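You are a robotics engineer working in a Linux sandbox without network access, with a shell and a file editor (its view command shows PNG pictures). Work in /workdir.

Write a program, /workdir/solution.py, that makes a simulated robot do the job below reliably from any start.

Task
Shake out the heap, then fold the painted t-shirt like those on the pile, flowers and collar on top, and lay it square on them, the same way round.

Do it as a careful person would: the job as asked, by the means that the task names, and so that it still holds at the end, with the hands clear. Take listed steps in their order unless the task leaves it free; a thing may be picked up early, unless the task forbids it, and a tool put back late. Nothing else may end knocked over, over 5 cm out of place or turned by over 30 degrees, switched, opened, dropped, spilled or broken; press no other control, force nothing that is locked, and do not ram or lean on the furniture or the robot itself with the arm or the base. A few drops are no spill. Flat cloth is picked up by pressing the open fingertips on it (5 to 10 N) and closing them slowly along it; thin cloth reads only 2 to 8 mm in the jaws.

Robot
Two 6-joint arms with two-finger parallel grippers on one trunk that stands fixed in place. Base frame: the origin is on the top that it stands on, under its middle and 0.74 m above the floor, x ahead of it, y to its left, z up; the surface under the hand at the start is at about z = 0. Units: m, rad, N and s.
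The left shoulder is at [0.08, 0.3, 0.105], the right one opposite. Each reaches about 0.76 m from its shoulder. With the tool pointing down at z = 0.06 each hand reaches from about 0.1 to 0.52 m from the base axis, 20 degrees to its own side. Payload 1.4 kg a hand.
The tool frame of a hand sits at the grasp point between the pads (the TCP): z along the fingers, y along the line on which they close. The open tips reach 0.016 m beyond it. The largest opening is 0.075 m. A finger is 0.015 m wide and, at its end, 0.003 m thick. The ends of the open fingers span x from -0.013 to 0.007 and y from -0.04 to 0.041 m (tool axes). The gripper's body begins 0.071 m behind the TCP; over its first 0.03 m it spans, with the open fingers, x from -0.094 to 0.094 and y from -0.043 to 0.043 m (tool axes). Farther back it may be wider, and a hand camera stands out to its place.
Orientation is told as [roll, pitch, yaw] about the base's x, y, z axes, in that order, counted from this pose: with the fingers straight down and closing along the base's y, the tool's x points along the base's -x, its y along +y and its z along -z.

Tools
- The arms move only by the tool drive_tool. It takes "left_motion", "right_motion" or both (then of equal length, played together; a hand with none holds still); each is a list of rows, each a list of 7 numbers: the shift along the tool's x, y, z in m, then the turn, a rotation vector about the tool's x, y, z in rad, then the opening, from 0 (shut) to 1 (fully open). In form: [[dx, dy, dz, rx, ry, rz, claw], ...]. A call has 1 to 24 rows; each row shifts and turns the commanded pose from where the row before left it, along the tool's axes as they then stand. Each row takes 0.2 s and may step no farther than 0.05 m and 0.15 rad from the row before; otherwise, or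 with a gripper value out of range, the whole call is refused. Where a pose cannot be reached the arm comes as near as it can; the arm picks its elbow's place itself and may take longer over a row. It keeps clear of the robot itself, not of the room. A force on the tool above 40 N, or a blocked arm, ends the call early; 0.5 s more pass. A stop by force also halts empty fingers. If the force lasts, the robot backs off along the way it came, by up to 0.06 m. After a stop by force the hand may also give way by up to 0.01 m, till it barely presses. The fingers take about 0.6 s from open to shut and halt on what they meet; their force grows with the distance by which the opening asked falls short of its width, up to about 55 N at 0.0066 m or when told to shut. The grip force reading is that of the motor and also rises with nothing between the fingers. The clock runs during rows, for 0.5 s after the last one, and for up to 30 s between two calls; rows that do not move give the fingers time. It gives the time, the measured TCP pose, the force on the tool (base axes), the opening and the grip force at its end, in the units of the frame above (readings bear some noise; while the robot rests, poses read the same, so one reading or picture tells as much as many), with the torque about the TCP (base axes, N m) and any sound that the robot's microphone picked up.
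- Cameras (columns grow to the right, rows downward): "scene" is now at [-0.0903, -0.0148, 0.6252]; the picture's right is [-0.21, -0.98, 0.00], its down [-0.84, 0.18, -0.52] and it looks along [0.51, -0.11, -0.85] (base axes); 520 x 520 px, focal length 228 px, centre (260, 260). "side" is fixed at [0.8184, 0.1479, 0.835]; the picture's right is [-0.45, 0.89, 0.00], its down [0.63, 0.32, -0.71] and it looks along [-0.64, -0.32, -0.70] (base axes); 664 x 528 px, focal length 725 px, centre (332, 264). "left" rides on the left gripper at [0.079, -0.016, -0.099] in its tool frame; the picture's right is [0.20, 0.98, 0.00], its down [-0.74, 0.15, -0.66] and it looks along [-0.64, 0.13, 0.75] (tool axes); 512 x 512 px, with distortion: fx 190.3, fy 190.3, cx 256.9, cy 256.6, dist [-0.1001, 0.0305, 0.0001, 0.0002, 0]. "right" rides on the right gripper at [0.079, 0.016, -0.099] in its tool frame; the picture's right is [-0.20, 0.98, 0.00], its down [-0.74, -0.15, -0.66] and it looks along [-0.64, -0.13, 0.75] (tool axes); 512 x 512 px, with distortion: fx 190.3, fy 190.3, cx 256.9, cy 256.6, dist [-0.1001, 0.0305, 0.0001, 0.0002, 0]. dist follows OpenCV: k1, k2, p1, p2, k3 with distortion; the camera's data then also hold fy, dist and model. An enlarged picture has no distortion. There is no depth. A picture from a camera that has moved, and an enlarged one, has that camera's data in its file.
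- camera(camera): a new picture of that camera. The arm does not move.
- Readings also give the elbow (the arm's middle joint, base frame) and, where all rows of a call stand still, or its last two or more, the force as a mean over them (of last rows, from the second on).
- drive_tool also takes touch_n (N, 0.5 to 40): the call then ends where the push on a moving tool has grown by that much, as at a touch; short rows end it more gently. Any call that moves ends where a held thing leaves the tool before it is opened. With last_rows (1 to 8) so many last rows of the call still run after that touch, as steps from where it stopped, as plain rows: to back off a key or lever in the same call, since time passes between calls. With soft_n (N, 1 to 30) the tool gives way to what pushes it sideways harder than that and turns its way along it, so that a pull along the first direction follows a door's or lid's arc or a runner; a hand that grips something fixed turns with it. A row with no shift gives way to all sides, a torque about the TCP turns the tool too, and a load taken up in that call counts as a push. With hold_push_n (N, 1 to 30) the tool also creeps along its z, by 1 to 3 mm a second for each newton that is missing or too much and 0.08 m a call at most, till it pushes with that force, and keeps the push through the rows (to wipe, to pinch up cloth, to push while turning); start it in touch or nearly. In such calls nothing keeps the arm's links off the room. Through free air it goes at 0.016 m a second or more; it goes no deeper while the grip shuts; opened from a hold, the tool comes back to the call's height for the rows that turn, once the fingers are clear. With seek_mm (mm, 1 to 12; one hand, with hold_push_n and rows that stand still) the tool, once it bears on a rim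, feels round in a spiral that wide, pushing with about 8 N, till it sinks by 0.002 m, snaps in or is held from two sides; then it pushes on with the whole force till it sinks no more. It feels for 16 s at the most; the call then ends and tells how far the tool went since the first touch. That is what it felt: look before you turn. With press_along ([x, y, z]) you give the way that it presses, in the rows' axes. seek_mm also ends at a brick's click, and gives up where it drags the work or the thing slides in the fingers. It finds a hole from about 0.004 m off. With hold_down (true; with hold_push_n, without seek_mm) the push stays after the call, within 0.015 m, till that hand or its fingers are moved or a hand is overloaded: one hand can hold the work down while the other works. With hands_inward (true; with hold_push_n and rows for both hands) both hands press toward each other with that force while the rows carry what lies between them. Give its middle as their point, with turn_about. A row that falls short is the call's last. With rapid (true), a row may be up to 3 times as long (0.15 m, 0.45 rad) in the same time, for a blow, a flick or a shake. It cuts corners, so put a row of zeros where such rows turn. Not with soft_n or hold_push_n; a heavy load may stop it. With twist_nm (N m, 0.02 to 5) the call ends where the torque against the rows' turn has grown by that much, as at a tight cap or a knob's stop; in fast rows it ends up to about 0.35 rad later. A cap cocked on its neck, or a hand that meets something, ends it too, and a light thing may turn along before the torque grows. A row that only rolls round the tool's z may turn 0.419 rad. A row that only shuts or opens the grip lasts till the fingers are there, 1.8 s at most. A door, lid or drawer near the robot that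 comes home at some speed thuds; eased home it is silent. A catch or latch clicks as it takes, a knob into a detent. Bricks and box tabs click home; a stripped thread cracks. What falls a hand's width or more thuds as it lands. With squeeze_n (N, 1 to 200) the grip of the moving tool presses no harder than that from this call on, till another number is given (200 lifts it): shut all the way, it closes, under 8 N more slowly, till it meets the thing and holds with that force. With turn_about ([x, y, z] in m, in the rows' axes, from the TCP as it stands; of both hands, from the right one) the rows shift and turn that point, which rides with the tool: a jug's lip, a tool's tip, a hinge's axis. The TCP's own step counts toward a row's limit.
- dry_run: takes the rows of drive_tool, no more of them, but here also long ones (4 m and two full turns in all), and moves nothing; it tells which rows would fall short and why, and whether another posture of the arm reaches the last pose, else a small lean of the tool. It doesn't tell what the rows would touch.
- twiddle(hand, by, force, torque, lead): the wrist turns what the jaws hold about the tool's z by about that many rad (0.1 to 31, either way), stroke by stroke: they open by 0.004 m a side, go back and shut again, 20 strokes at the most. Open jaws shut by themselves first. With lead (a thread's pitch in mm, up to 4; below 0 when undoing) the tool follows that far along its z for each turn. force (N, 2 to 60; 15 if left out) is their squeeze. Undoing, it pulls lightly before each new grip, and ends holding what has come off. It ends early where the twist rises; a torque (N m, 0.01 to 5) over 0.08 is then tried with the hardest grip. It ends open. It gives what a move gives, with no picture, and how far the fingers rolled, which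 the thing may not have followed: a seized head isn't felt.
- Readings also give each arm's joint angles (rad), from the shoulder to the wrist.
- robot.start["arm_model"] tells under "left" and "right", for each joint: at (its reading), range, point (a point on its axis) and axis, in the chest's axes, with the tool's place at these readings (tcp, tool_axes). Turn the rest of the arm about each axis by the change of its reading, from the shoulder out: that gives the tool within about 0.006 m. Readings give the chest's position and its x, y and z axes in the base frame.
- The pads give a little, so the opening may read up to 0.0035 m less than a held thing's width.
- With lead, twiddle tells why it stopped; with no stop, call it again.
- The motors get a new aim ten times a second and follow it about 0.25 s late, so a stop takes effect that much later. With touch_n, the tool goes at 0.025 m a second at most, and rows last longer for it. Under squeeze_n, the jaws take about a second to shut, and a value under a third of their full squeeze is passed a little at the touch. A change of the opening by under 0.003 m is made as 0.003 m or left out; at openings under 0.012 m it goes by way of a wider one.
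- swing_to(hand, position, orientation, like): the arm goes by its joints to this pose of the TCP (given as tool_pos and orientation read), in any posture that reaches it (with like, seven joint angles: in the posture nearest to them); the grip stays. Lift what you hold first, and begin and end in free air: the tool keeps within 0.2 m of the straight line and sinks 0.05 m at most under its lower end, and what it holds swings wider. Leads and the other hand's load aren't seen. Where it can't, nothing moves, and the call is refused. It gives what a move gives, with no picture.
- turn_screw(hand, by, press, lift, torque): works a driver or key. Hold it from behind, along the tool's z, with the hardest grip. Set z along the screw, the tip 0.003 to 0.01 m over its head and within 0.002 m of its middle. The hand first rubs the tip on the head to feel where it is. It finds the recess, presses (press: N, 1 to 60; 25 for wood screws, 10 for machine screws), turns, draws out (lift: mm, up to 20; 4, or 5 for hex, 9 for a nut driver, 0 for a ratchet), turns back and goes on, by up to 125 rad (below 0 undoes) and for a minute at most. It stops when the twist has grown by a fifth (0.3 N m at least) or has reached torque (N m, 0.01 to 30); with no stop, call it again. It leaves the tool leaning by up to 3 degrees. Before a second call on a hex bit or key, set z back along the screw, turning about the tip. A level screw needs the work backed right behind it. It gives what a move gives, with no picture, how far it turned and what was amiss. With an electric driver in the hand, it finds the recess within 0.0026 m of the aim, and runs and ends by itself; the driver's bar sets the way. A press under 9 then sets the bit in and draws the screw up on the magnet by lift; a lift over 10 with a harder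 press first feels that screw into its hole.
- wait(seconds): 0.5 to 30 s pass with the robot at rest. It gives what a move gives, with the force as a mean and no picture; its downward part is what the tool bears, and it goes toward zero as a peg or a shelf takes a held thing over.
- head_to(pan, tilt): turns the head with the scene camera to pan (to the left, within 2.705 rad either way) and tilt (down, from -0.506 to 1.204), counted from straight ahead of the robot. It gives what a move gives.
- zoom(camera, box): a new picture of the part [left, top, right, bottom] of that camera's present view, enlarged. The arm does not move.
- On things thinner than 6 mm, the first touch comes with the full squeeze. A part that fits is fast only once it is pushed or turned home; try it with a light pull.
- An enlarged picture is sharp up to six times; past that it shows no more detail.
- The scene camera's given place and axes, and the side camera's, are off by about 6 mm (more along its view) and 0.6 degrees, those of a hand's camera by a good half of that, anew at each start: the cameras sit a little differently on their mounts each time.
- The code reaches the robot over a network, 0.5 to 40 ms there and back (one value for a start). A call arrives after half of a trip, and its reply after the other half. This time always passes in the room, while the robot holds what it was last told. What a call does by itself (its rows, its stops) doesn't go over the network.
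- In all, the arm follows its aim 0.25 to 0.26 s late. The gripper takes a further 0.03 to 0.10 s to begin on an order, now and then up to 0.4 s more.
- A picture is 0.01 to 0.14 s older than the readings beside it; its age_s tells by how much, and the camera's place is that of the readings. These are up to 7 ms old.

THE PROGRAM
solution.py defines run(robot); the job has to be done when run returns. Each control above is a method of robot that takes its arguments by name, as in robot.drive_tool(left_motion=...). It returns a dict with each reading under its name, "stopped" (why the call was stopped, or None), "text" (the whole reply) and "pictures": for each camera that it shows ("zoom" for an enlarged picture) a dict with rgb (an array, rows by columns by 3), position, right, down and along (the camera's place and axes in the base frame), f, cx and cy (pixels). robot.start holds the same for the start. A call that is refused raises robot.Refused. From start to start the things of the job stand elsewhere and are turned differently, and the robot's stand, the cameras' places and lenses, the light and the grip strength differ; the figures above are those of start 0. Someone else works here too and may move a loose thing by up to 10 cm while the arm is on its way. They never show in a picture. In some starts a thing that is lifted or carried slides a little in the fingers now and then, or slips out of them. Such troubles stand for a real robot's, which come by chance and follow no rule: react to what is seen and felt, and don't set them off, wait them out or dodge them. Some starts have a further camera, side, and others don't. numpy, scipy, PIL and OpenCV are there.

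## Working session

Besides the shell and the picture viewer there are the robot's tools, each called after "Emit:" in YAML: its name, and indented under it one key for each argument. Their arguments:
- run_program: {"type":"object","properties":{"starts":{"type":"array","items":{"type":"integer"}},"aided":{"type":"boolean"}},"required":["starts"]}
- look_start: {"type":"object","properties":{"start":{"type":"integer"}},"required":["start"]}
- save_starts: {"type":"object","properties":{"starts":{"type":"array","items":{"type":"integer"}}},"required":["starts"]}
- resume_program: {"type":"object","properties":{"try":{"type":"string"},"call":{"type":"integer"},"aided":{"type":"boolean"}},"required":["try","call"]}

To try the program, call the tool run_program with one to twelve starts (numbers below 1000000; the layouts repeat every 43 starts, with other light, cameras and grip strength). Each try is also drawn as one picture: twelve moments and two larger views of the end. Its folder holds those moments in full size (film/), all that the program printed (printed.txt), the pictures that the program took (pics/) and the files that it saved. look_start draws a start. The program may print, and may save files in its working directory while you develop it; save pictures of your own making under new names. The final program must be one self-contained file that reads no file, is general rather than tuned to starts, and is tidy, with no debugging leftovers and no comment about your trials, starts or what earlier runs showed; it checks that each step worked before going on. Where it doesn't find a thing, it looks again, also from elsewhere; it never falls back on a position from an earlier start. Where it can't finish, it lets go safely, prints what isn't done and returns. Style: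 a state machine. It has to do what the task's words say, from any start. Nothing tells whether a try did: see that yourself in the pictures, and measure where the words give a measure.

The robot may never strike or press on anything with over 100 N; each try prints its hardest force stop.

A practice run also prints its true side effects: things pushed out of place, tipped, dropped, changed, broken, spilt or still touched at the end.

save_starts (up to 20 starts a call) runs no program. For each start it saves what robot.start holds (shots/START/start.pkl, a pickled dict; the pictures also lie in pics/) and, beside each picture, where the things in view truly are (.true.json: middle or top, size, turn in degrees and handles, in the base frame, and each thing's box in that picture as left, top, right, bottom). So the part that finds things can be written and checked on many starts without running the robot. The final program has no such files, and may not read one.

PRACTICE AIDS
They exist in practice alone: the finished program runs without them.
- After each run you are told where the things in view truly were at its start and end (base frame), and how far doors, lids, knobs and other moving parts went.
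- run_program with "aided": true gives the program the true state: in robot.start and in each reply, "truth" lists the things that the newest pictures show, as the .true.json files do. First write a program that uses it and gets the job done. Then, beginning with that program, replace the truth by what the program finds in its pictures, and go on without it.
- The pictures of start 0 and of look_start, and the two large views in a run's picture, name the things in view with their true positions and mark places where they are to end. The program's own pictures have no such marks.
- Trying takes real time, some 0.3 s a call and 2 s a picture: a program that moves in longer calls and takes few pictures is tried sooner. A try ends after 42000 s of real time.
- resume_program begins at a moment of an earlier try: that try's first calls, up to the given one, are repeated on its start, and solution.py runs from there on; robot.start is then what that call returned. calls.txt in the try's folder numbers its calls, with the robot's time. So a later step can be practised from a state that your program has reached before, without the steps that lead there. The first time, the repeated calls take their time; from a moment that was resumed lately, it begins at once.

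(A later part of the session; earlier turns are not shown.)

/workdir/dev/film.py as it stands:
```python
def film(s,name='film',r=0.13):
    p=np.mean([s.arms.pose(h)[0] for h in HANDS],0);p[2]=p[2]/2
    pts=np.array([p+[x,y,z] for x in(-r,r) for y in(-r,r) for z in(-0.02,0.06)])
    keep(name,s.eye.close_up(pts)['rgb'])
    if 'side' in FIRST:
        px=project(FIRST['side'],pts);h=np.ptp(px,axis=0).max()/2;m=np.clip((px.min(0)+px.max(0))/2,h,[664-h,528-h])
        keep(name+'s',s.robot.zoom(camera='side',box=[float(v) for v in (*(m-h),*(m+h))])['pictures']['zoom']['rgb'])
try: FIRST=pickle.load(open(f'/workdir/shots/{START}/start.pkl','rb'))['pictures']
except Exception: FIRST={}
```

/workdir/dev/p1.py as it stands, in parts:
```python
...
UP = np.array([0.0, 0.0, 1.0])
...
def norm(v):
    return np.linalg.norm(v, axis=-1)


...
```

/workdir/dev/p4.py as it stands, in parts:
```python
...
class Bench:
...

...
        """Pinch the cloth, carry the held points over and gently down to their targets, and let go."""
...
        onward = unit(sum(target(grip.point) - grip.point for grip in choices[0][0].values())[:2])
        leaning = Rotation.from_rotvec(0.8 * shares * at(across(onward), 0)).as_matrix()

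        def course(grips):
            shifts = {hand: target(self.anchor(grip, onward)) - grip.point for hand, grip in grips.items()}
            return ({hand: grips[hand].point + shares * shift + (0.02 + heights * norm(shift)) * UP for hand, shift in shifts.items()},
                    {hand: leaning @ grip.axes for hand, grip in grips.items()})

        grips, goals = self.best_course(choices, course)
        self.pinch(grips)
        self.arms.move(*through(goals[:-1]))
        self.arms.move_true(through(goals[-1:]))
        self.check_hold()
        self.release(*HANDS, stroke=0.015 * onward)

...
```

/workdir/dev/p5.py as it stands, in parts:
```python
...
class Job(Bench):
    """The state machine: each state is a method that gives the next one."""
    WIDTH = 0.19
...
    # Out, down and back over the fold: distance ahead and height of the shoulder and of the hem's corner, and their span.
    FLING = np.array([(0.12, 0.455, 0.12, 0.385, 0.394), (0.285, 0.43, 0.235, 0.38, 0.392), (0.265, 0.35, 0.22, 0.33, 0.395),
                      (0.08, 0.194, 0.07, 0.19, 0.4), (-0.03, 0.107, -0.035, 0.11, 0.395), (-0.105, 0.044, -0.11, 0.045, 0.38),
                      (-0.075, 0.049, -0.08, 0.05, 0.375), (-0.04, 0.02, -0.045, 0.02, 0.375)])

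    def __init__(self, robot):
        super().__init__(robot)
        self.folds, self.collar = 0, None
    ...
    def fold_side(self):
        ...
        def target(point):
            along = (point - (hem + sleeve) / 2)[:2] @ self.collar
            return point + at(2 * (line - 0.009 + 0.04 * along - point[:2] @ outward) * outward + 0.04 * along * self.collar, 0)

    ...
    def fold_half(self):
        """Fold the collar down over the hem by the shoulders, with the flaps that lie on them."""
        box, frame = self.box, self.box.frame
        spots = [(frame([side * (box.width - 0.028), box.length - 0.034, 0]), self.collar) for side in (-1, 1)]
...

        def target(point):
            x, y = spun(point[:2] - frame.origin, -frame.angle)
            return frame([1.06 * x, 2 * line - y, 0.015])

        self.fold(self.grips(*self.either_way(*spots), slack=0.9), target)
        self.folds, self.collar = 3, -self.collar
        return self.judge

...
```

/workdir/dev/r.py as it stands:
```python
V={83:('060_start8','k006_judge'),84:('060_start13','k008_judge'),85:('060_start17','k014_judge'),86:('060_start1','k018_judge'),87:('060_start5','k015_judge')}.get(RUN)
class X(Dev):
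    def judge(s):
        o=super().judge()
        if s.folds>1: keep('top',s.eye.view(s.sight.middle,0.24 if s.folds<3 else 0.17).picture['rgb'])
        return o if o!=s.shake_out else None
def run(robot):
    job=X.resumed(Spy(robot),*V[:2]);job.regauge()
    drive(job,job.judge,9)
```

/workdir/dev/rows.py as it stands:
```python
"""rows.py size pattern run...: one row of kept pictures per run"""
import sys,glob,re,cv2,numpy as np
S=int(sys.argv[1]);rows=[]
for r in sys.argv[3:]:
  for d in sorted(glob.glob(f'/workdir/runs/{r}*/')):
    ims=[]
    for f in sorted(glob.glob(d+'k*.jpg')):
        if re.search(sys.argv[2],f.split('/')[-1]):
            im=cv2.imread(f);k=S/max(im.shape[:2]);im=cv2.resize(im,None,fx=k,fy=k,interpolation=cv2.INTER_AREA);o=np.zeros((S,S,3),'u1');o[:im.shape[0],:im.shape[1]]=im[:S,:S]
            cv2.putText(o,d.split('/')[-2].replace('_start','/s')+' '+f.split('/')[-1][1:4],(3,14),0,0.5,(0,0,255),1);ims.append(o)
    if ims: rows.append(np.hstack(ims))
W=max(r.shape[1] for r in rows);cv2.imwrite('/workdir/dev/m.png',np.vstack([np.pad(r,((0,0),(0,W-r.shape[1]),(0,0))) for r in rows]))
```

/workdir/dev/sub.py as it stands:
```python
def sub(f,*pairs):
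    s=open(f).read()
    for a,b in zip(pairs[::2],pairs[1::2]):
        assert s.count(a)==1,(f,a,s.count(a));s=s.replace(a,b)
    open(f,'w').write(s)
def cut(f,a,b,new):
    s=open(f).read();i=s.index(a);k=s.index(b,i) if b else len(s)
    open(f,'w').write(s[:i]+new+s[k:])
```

View /workdir/dev/m.png

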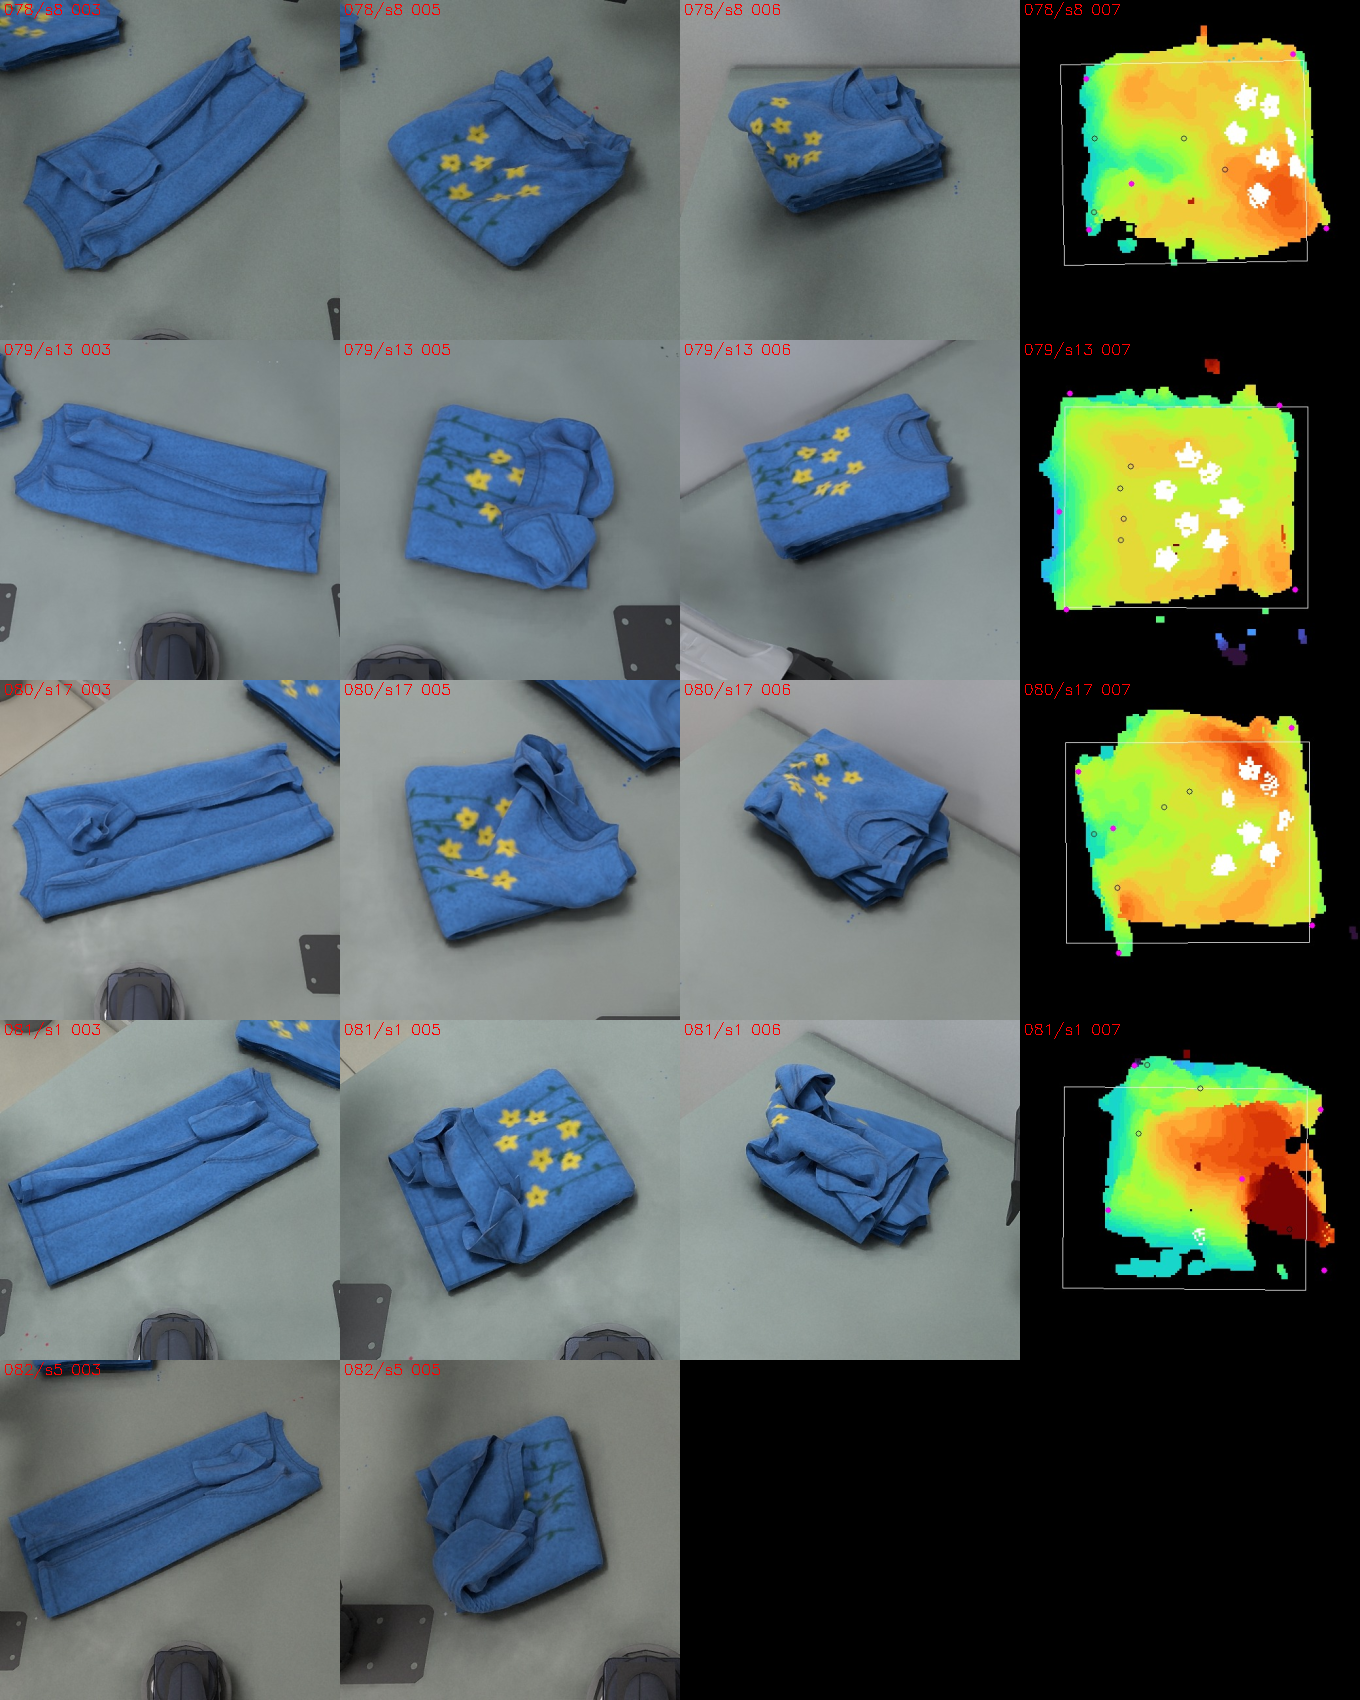

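```bash
cd /workdir/dev && python3 - <<'E'
from sub import *
sub('p4.py','''        angles = np.radians([0, 40, 70, 100, 130, 155, 180])[:, None]
        shares = (1 - np.cos(angles)) / 2
''','''        shares, heights = np.array([(0, 0), (0.1, 0.16), (0.3, 0.33), (0.5, 0.32), (0.7, 0.18), (0.87, 0.06), (1, 0)]).T[..., None]
''','(0.02 + arch * np.sin(angles) * norm(shift) / 2) * UP','(0.02 + heights * norm(shift)) * UP','def fold(self, choices, target, arch):','def fold(self, choices, target):',
'carry the held points over in an arch to their targets','carry the held points over and gently down to their targets')
sub('p5.py','target, 0.8)','target)','target, 0.7)','target)','SLEEVE = (0.25, -0.07)','SLEEVE = (0.2, -0.045)','line = box.length + 0.021 - self.pile.size[1]','line = box.length + 0.008 - self.pile.size[1]','line - 0.004 + 0.04 * along','line - 0.009 + 0.04 * along')
E
sed -i 's/78:/83:/;s/79:/84:/;s/80:/85:/;s/81:/86:/;s/82:/87:/' r.py; ./mk.sh e3.py film.py r.py
```

```text
built
```

Emit:
resume_program:
  try: "060_start8"
  call: 95
  aided: true

```text
start 8: the program ran to its end; ended at 216 s after 54 calls; force stops 0; side effects: none; picture: runs/083_start8/film.png
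truly, at the start (base frame, m): painted t-shirt middle [0.215, 0.107, 0.027], its own corners (two of the hem, then the upper outer ends) [[0.225, 0.104, 0.001], [0.183, 0.145, 0.001], [0.155, 0.174, 0.002], [0.279, 0.041, 0.001]], the middle of its top edge [0.197, 0.213, 0.003], 24% lying open; folded blue t-shirt middle [0.56, 0.184, 0.031], turned -155.0 degrees; folded blue t-shirt middle [0.568, 0.182, 0.01], turned -158.0 degrees
truly, at the end (base frame, m): painted t-shirt middle [0.546, 0.21, 0.056], its own corners (two of the hem, then the upper outer ends) [[0.608, 0.119, 0.059], [0.581, 0.088, 0.052], [0.528, 0.175, 0.059], [0.592, 0.241, 0.049]], the middle of its top edge [0.579, 0.135, 0.053], 28% lying open; folded blue t-shirt middle [0.56, 0.184, 0.031], turned -155.0 degrees; folded blue t-shirt middle [0.568, 0.182, 0.01], turned -158.0 degrees
```

Emit:
resume_program:
  try: "060_start13"
  call: 112
  aided: true

```text
start 13: the program ran to its end; ended at 275 s after 54 calls; force stops 0; side effects: none; picture: runs/084_start13/film.png
truly, at the start (base frame, m): painted t-shirt middle [0.14, 0.08, 0.028], its own corners (two of the hem, then the upper outer ends) [[0.201, 0.058, 0.002], [0.179, 0.147, 0.002], [0.15, 0.176, 0.001], [0.178, -0.005, 0.001]], the middle of its top edge [0.042, 0.108, 0.002], 20% lying open; folded blue t-shirt middle [0.378, 0.366, 0.031], turned -151.0 degrees; folded blue t-shirt middle [0.386, 0.364, 0.01], turned -153.0 degrees
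truly, at the end (base frame, m): painted t-shirt middle [0.369, 0.377, 0.055], its own corners (two of the hem, then the upper outer ends) [[0.425, 0.292, 0.052], [0.4, 0.275, 0.053], [0.357, 0.378, 0.047], [0.408, 0.422, 0.05]], the middle of its top edge [0.427, 0.3, 0.053], 28% lying open; folded blue t-shirt middle [0.378, 0.366, 0.031], turned -151.0 degrees; folded blue t-shirt middle [0.386, 0.365, 0.01], turned -153.0 degrees
```

Emit:
resume_program:
  try: "060_start17"
  call: 165
  aided: true

```text
start 17: the program ran to its end; ended at 340 s after 54 calls; force stops 0; side effects: none; picture: runs/085_start17/film.png
truly, at the start (base frame, m): painted t-shirt middle [0.187, -0.034, 0.028], its own corners (two of the hem, then the upper outer ends) [[0.171, -0.098, 0.002], [0.257, -0.067, 0.002], [0.283, -0.036, 0.001], [0.106, -0.08, 0.001]], the middle of its top edge [0.206, 0.066, 0.002], 20% lying open; folded blue t-shirt middle [0.49, -0.306, 0.031], turned 134.0 degrees; folded blue t-shirt middle [0.49, -0.314, 0.01], turned 131.0 degrees
truly, at the end (base frame, m): painted t-shirt middle [0.506, -0.272, 0.053], its own corners (two of the hem, then the upper outer ends) [[0.457, -0.375, 0.054], [0.406, -0.337, 0.05], [0.454, -0.242, 0.052], [0.584, -0.352, 0.038]], the middle of its top edge [0.446, -0.339, 0.055], 30% lying open; folded blue t-shirt middle [0.494, -0.316, 0.01], turned 132.0 degrees; folded blue t-shirt middle [0.494, -0.307, 0.031], turned 135.0 degrees
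```

Emit:
resume_program:
  try: "060_start1"
  call: 192
  aided: true

```text
start 1: the program ran to its end; ended at 424 s after 55 calls; force stops 0; side effects: none; picture: runs/086_start1/film.png
truly, at the start (base frame, m): painted t-shirt middle [0.253, -0.017, 0.028], its own corners (two of the hem, then the upper outer ends) [[0.199, 0.02, 0.002], [0.199, -0.072, 0.002], [0.219, -0.107, 0.001], [0.238, 0.075, 0.001]], the middle of its top edge [0.341, -0.069, 0.002], 20% lying open; folded blue t-shirt middle [0.513, -0.234, 0.031], turned 154.0 degrees; folded blue t-shirt middle [0.516, -0.242, 0.01], turned 151.0 degrees
truly, at the end (base frame, m): painted t-shirt middle [0.557, -0.166, 0.059], its own corners (two of the hem, then the upper outer ends) [[0.519, -0.249, 0.057], [0.515, -0.28, 0.052], [0.463, -0.2, 0.053], [0.642, -0.134, 0.058]], the middle of its top edge [0.581, -0.126, 0.09], 21% lying open; folded blue t-shirt middle [0.513, -0.234, 0.031], turned 154.0 degrees; folded blue t-shirt middle [0.516, -0.242, 0.01], turned 151.0 degrees
```

Emit:
resume_program:
  try: "060_start5"
  call: 165
  aided: true

```text
start 5: the program ran to its end; ended at 342 s after 32 calls; force stops 0; side effects: painted tee is still touched; picture: runs/087_start5/film.png
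truly, at the start (base frame, m): painted t-shirt middle [0.209, 0.102, 0.027], its own corners (two of the hem, then the upper outer ends) [[0.217, 0.096, 0.001], [0.196, 0.15, 0.001], [0.183, 0.188, 0.002], [0.24, 0.016, 0.001]], the middle of its top edge [0.237, 0.206, 0.003], 24% lying open; folded blue t-shirt middle [0.59, 0.162, 0.031], turned -172.0 degrees; folded blue t-shirt middle [0.597, 0.157, 0.01], turned -174.0 degrees
truly, at the end (base frame, m): painted t-shirt middle [0.167, 0.15, 0.02], its own corners (two of the hem, then the upper outer ends) [[0.134, 0.219, 0.012], [0.154, 0.211, 0.016], [0.229, 0.178, 0.01], [0.121, 0.165, 0.033]], the middle of its top edge [0.175, 0.135, 0.055], 20% lying open; folded blue t-shirt middle [0.59, 0.162, 0.031], turned -172.0 degrees; folded blue t-shirt middle [0.597, 0.157, 0.01], turned -174.0 degrees
```

```bash
cd /workdir/dev && for r in 083 084 085 086 087; do echo $r; grep -hE "BOX|SETBACK|Trace|Error|OWN|route" ../runs/${r}_*/log.txt | cut -c1-260; done; python3 rows.py 300 'top|inspect|relief' 083 084 085 086 087
```

```text
083
BOX [ 0.319 -0.011] 38.0 [0.186 0.426 0.923]
BOX [ 0.404 -0.111] -142.0 [0.188 0.212 0.93 ]
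  route -1 True [ 0.43  -0.115 -3.142] 2.3
OWN corners [[-94, -116, 56], [85, -114, 50], [73, 102, 44], [-81, 95, 49]] neck [3, 52, 53] hem,cuffs [[-16, 79, 59], [22, 96, 52], [33, -5, 59], [-53, -38, 49]] top 0.088 est [-8, -7, 0]
084
BOX [0.243 0.004] -16.0 [0.181 0.423 0.949]
BOX [ 0.214 -0.118] -190.0 [0.183 0.203 0.953]
  route -1 True [ 0.325  0.025 -3.142] 1.9
OWN corners [[87, -101, 56], [83, 98, 46], [-79, 100, 48], [-90, -105, 59]] neck [-11, 81, 53] hem,cuffs [[-5, 88, 52], [25, 90, 53], [13, -21, 47], [-53, -34, 50]] top 0.08 est [-5, -6, 0]
085
BOX [ 0.257 -0.044] 13.0 [0.19  0.424 0.953]
BOX [ 0.283 -0.168] -169.0 [0.192 0.208 0.962]
  route 1 True [ 0.255 -0.15   1.047] 6.0
OWN corners [[-81, -120, 58], [97, -120, 61], [98, 86, 46], [-88, 77, 50]] neck [11, 57, 55] hem,cuffs [[-22, 74, 54], [41, 83, 50], [74, -18, 52], [-95, -32, 38]] top 0.088 est [-1, 0, 0]
086
BOX [0.265 0.002] -152.0 [0.173 0.425 0.96 ]
BOX [0.203 0.13 ] 17.0 [0.182 0.197 0.966]
  route 1 True [ 0.255 -0.395  1.833] 3.6
OWN corners [[-38, -179, 61], [71, -116, 41], [49, 72, 44], [-89, 4, 44]] neck [-14, -127, 90] hem,cuffs [[-12, 11, 57], [-22, 40, 52], [60, -9, 53], [-72, -146, 58]] top 0.129 est [-2, -6, 0]
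087
BOX [0.261 0.025] -148.0 [0.177 0.426 0.936]
BOX [0.191 0.155] 8.0 [0.185 0.174 0.893]
```

View /workdir/dev/m.png

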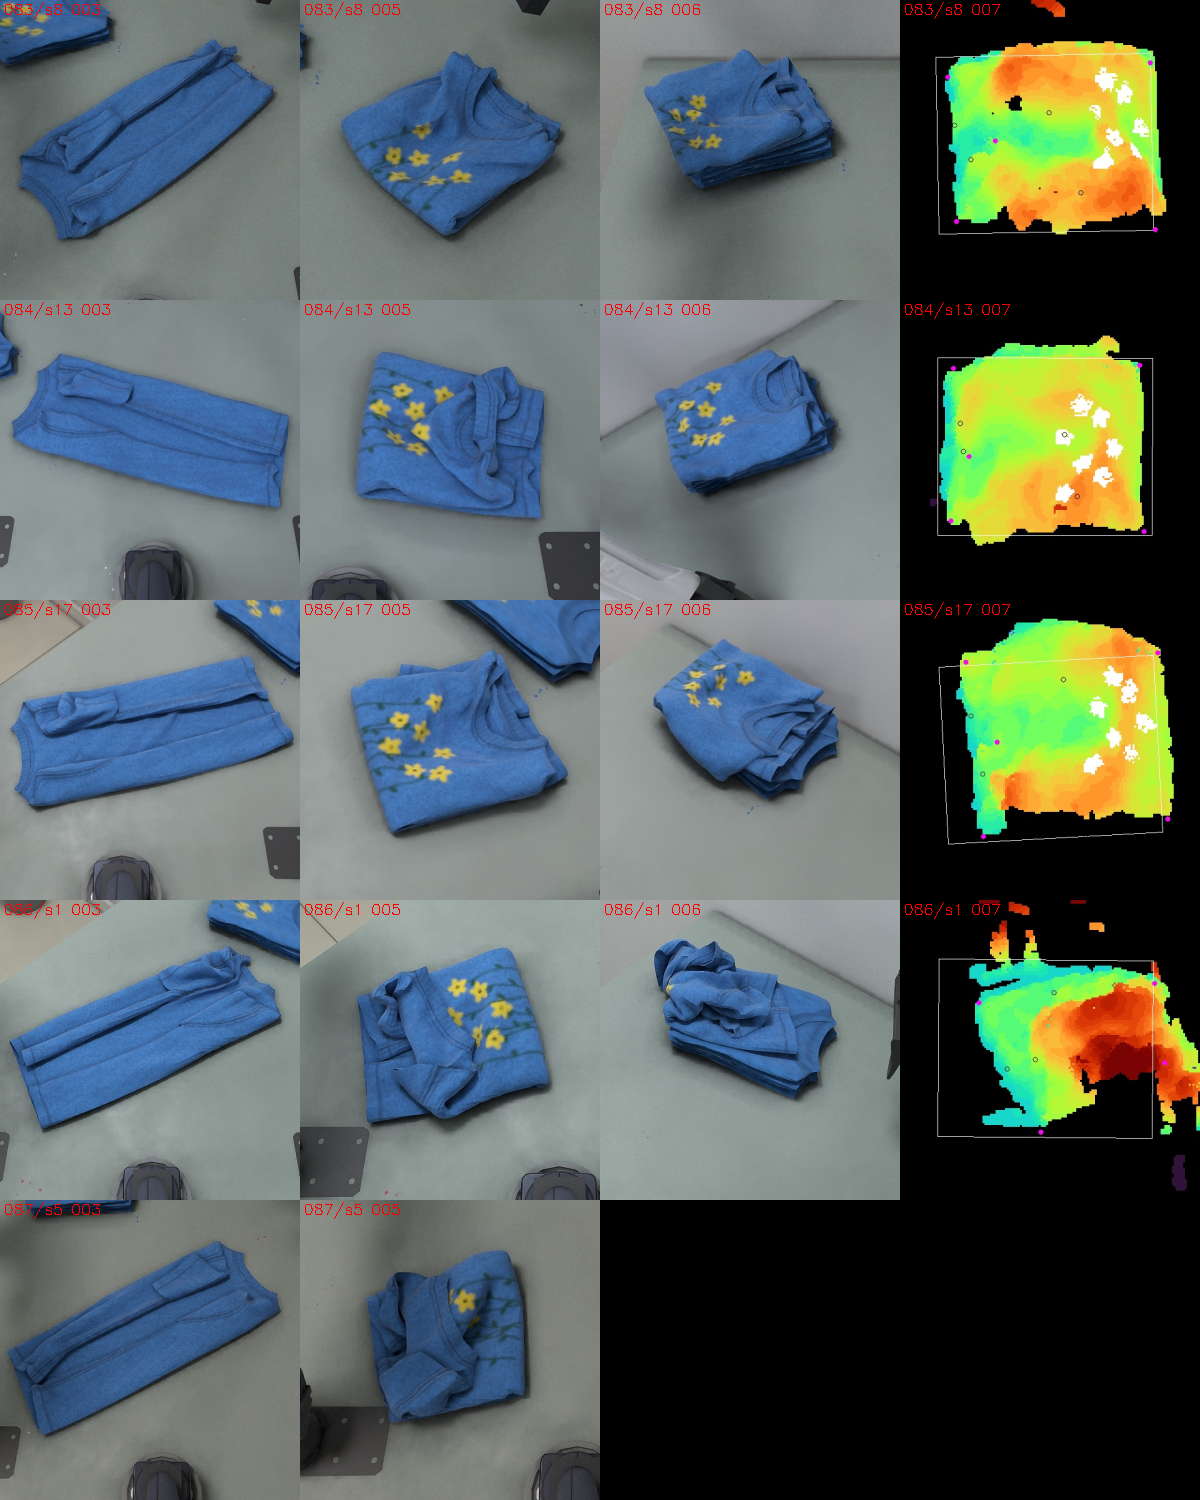

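```bash
cd /workdir/dev; for r in 083 084 085 086 087; do echo $r; awk '/STATE fold_half/,/STATE judge/' ../runs/${r}_*/log.txt | grep -E "PINCH|drive_tool" | sed -n '1p;4p;6,7p' | cut -c1-190; done; grep -h KEEP ../runs/08[4-7]_*/log.txt | grep k002; ls ../shots/{1,5,13}/pics | grep -c side.png; for s in 1 5 13 8 17; do ls ../shots/$s/pics | grep side.png; done
```

```text
083
PINCH {'left': (array([0.261, 0.171]), array([ 0.04,  0.21, -1.76])), 'right': (array([0.158, 0.091]), array([ 0.1 , -0.  , -0.03]))}
  [121 drive_tool wall 23 dt 2.4 t 171.8] L [0.2695, 0.1709, 0.0184] F[-0.6, 1.9, 11.4] w 0.0065 R [0.1646, 0.0897, 0.0222] F[1.4, 2.6, 11.7] w 0.0057
  [123 drive_tool wall 38 dt 3.9 t 177.4] L [0.4421, -0.0569, 0.073] F[-6.8, 4.2, -1.5] w 0.0026 R [0.3437, -0.1549, 0.0662] F[-2.6, 0.9, 0.1] w 0.0031
  [124 drive_tool wall 14 dt 1.2 t 178.6] L [0.4705, -0.09, 0.05] F[1.6, -1.6, 1.4] w 0.0026 R [0.3669, -0.1901, 0.0487] F[-2.4, 2.0, 0.3] w 0.0031
084
PINCH {'left': (array([0.352, 0.158]), array([-0.05,  0.09, -1.04])), 'right': (array([0.231, 0.192]), array([ 0.45, -0.28, -0.52]))}
  [138 drive_tool wall 30 dt 2.3 t 223.1] L [0.3619, 0.1464, 0.018] F[0.7, 0.1, 10.2] w 0.0032 R [0.2349, 0.1755, 0.0159] F[-3.0, -4.0, 9.0] w 0.0038
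  [140 drive_tool wall 53 dt 3.9 t 228.4] L [0.2665, -0.1407, 0.0745] F[-3.3, 5.7, -1.8] w 0.0032 R [0.1477, -0.114, 0.066] F[0.0, 1.5, -0.3] w 0.0036
  [141 drive_tool wall 21 dt 1.4 t 229.8] L [0.2587, -0.1839, 0.0551] F[-5.6, 7.7, -2.4] w 0.0032 R [0.1339, -0.1592, 0.0472] F[0.3, 0.5, 0.6] w 0.0036
085
PINCH {'left': (array([0.28 , 0.145]), array([-0.01,  0.21, -1.55])), 'right': (array([0.15 , 0.114]), array([0.09, 0.06, 0.6 ]))}
  [191 drive_tool wall 38 dt 2.4 t 293.6] L [0.2864, 0.146, 0.0174] F[-0.7, 0.9, 9.1] w 0.0027 R [0.1525, 0.1152, 0.0252] F[0.7, -1.5, 11.1] w 0.0031
  [193 drive_tool wall 42 dt 3.9 t 298.6] L [0.3575, -0.1413, 0.0741] F[3.8, -3.3, 1.0] w 0.0027 R [0.2237, -0.1901, 0.0653] F[-0.6, 2.1, 0.4] w 0.0031
  [194 drive_tool wall 14 dt 1.2 t 299.8] L [0.3667, -0.185, 0.0471] F[-4.4, 5.1, -0.3] w 0.0027 R [0.2287, -0.2325, 0.0446] F[-0.7, 1.1, 0.9] w 0.0031
086
PINCH {'left': (array([ 0.4  , -0.128]), array([0.41, 0.33, 0.64])), 'right': (array([ 0.297, -0.183]), array([ 0.04,  0.21, -1.78]))}
  [218 drive_tool wall 33 dt 2.3 t 367.7] L [0.3986, -0.1144, 0.0188] F[2.8, -2.5, 9.6] w 0.005 R [0.2932, -0.169, 0.0192] F[-3.4, 0.6, 15.5] w 0.0052
  [220 drive_tool wall 60 dt 4.1 t 373.1] L [0.2584, 0.1521, 0.0621] F[1.2, -0.9, -0.2] w 0.0049 R [0.1364, 0.0973, 0.068] F[0.6, 1.3, 1.0] w 0.0049
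  [221 drive_tool wall 19 dt 1.1 t 374.2] L [0.235, 0.192, 0.0457] F[-0.8, -1.7, -0.4] w 0.0049 R [0.1189, 0.1375, 0.0504] F[0.3, 1.2, 1.9] w 0.0049
087
PINCH {'left': (array([ 0.407, -0.095]), array([0.28, 0.31, 0.82])), 'right': (array([ 0.304, -0.159]), array([ 0.04,  0.21, -1.78]))}
  [191 drive_tool wall 34 dt 2.3 t 330.8] L [0.4034, -0.0876, 0.0195] F[-2.5, 3.6, 8.3] w 0.0029 R [0.2957, -0.1615, 0.0166] F[-1.1, 0.2, 7.0] w 0.0042
  [193 drive_tool wall 49 dt 4.0 t 336.1] L [0.2384, 0.1727, 0.0661] F[0.5, -1.3, 0.6] w 0.0029 R [0.1363, 0.0928, 0.0725] F[0.1, -7.0, -1.3] w 0.0042
  [194 drive_tool wall 21 dt 1.1 t 337.2] L [0.2156, 0.2093, 0.0465] F[0.9, -1.4, 1.2] w 0.0029 R [0.1136, 0.132, 0.0481] F[0.2, 3.0, 0.8] w 0.0042
KEEP k002_judge 134
KEEP k002_judge 187
KEEP k002_judge 214
KEEP k002_judge 187
3
000_side.png
000_side.png
000_side.png
000_side.png
000_side.png
```

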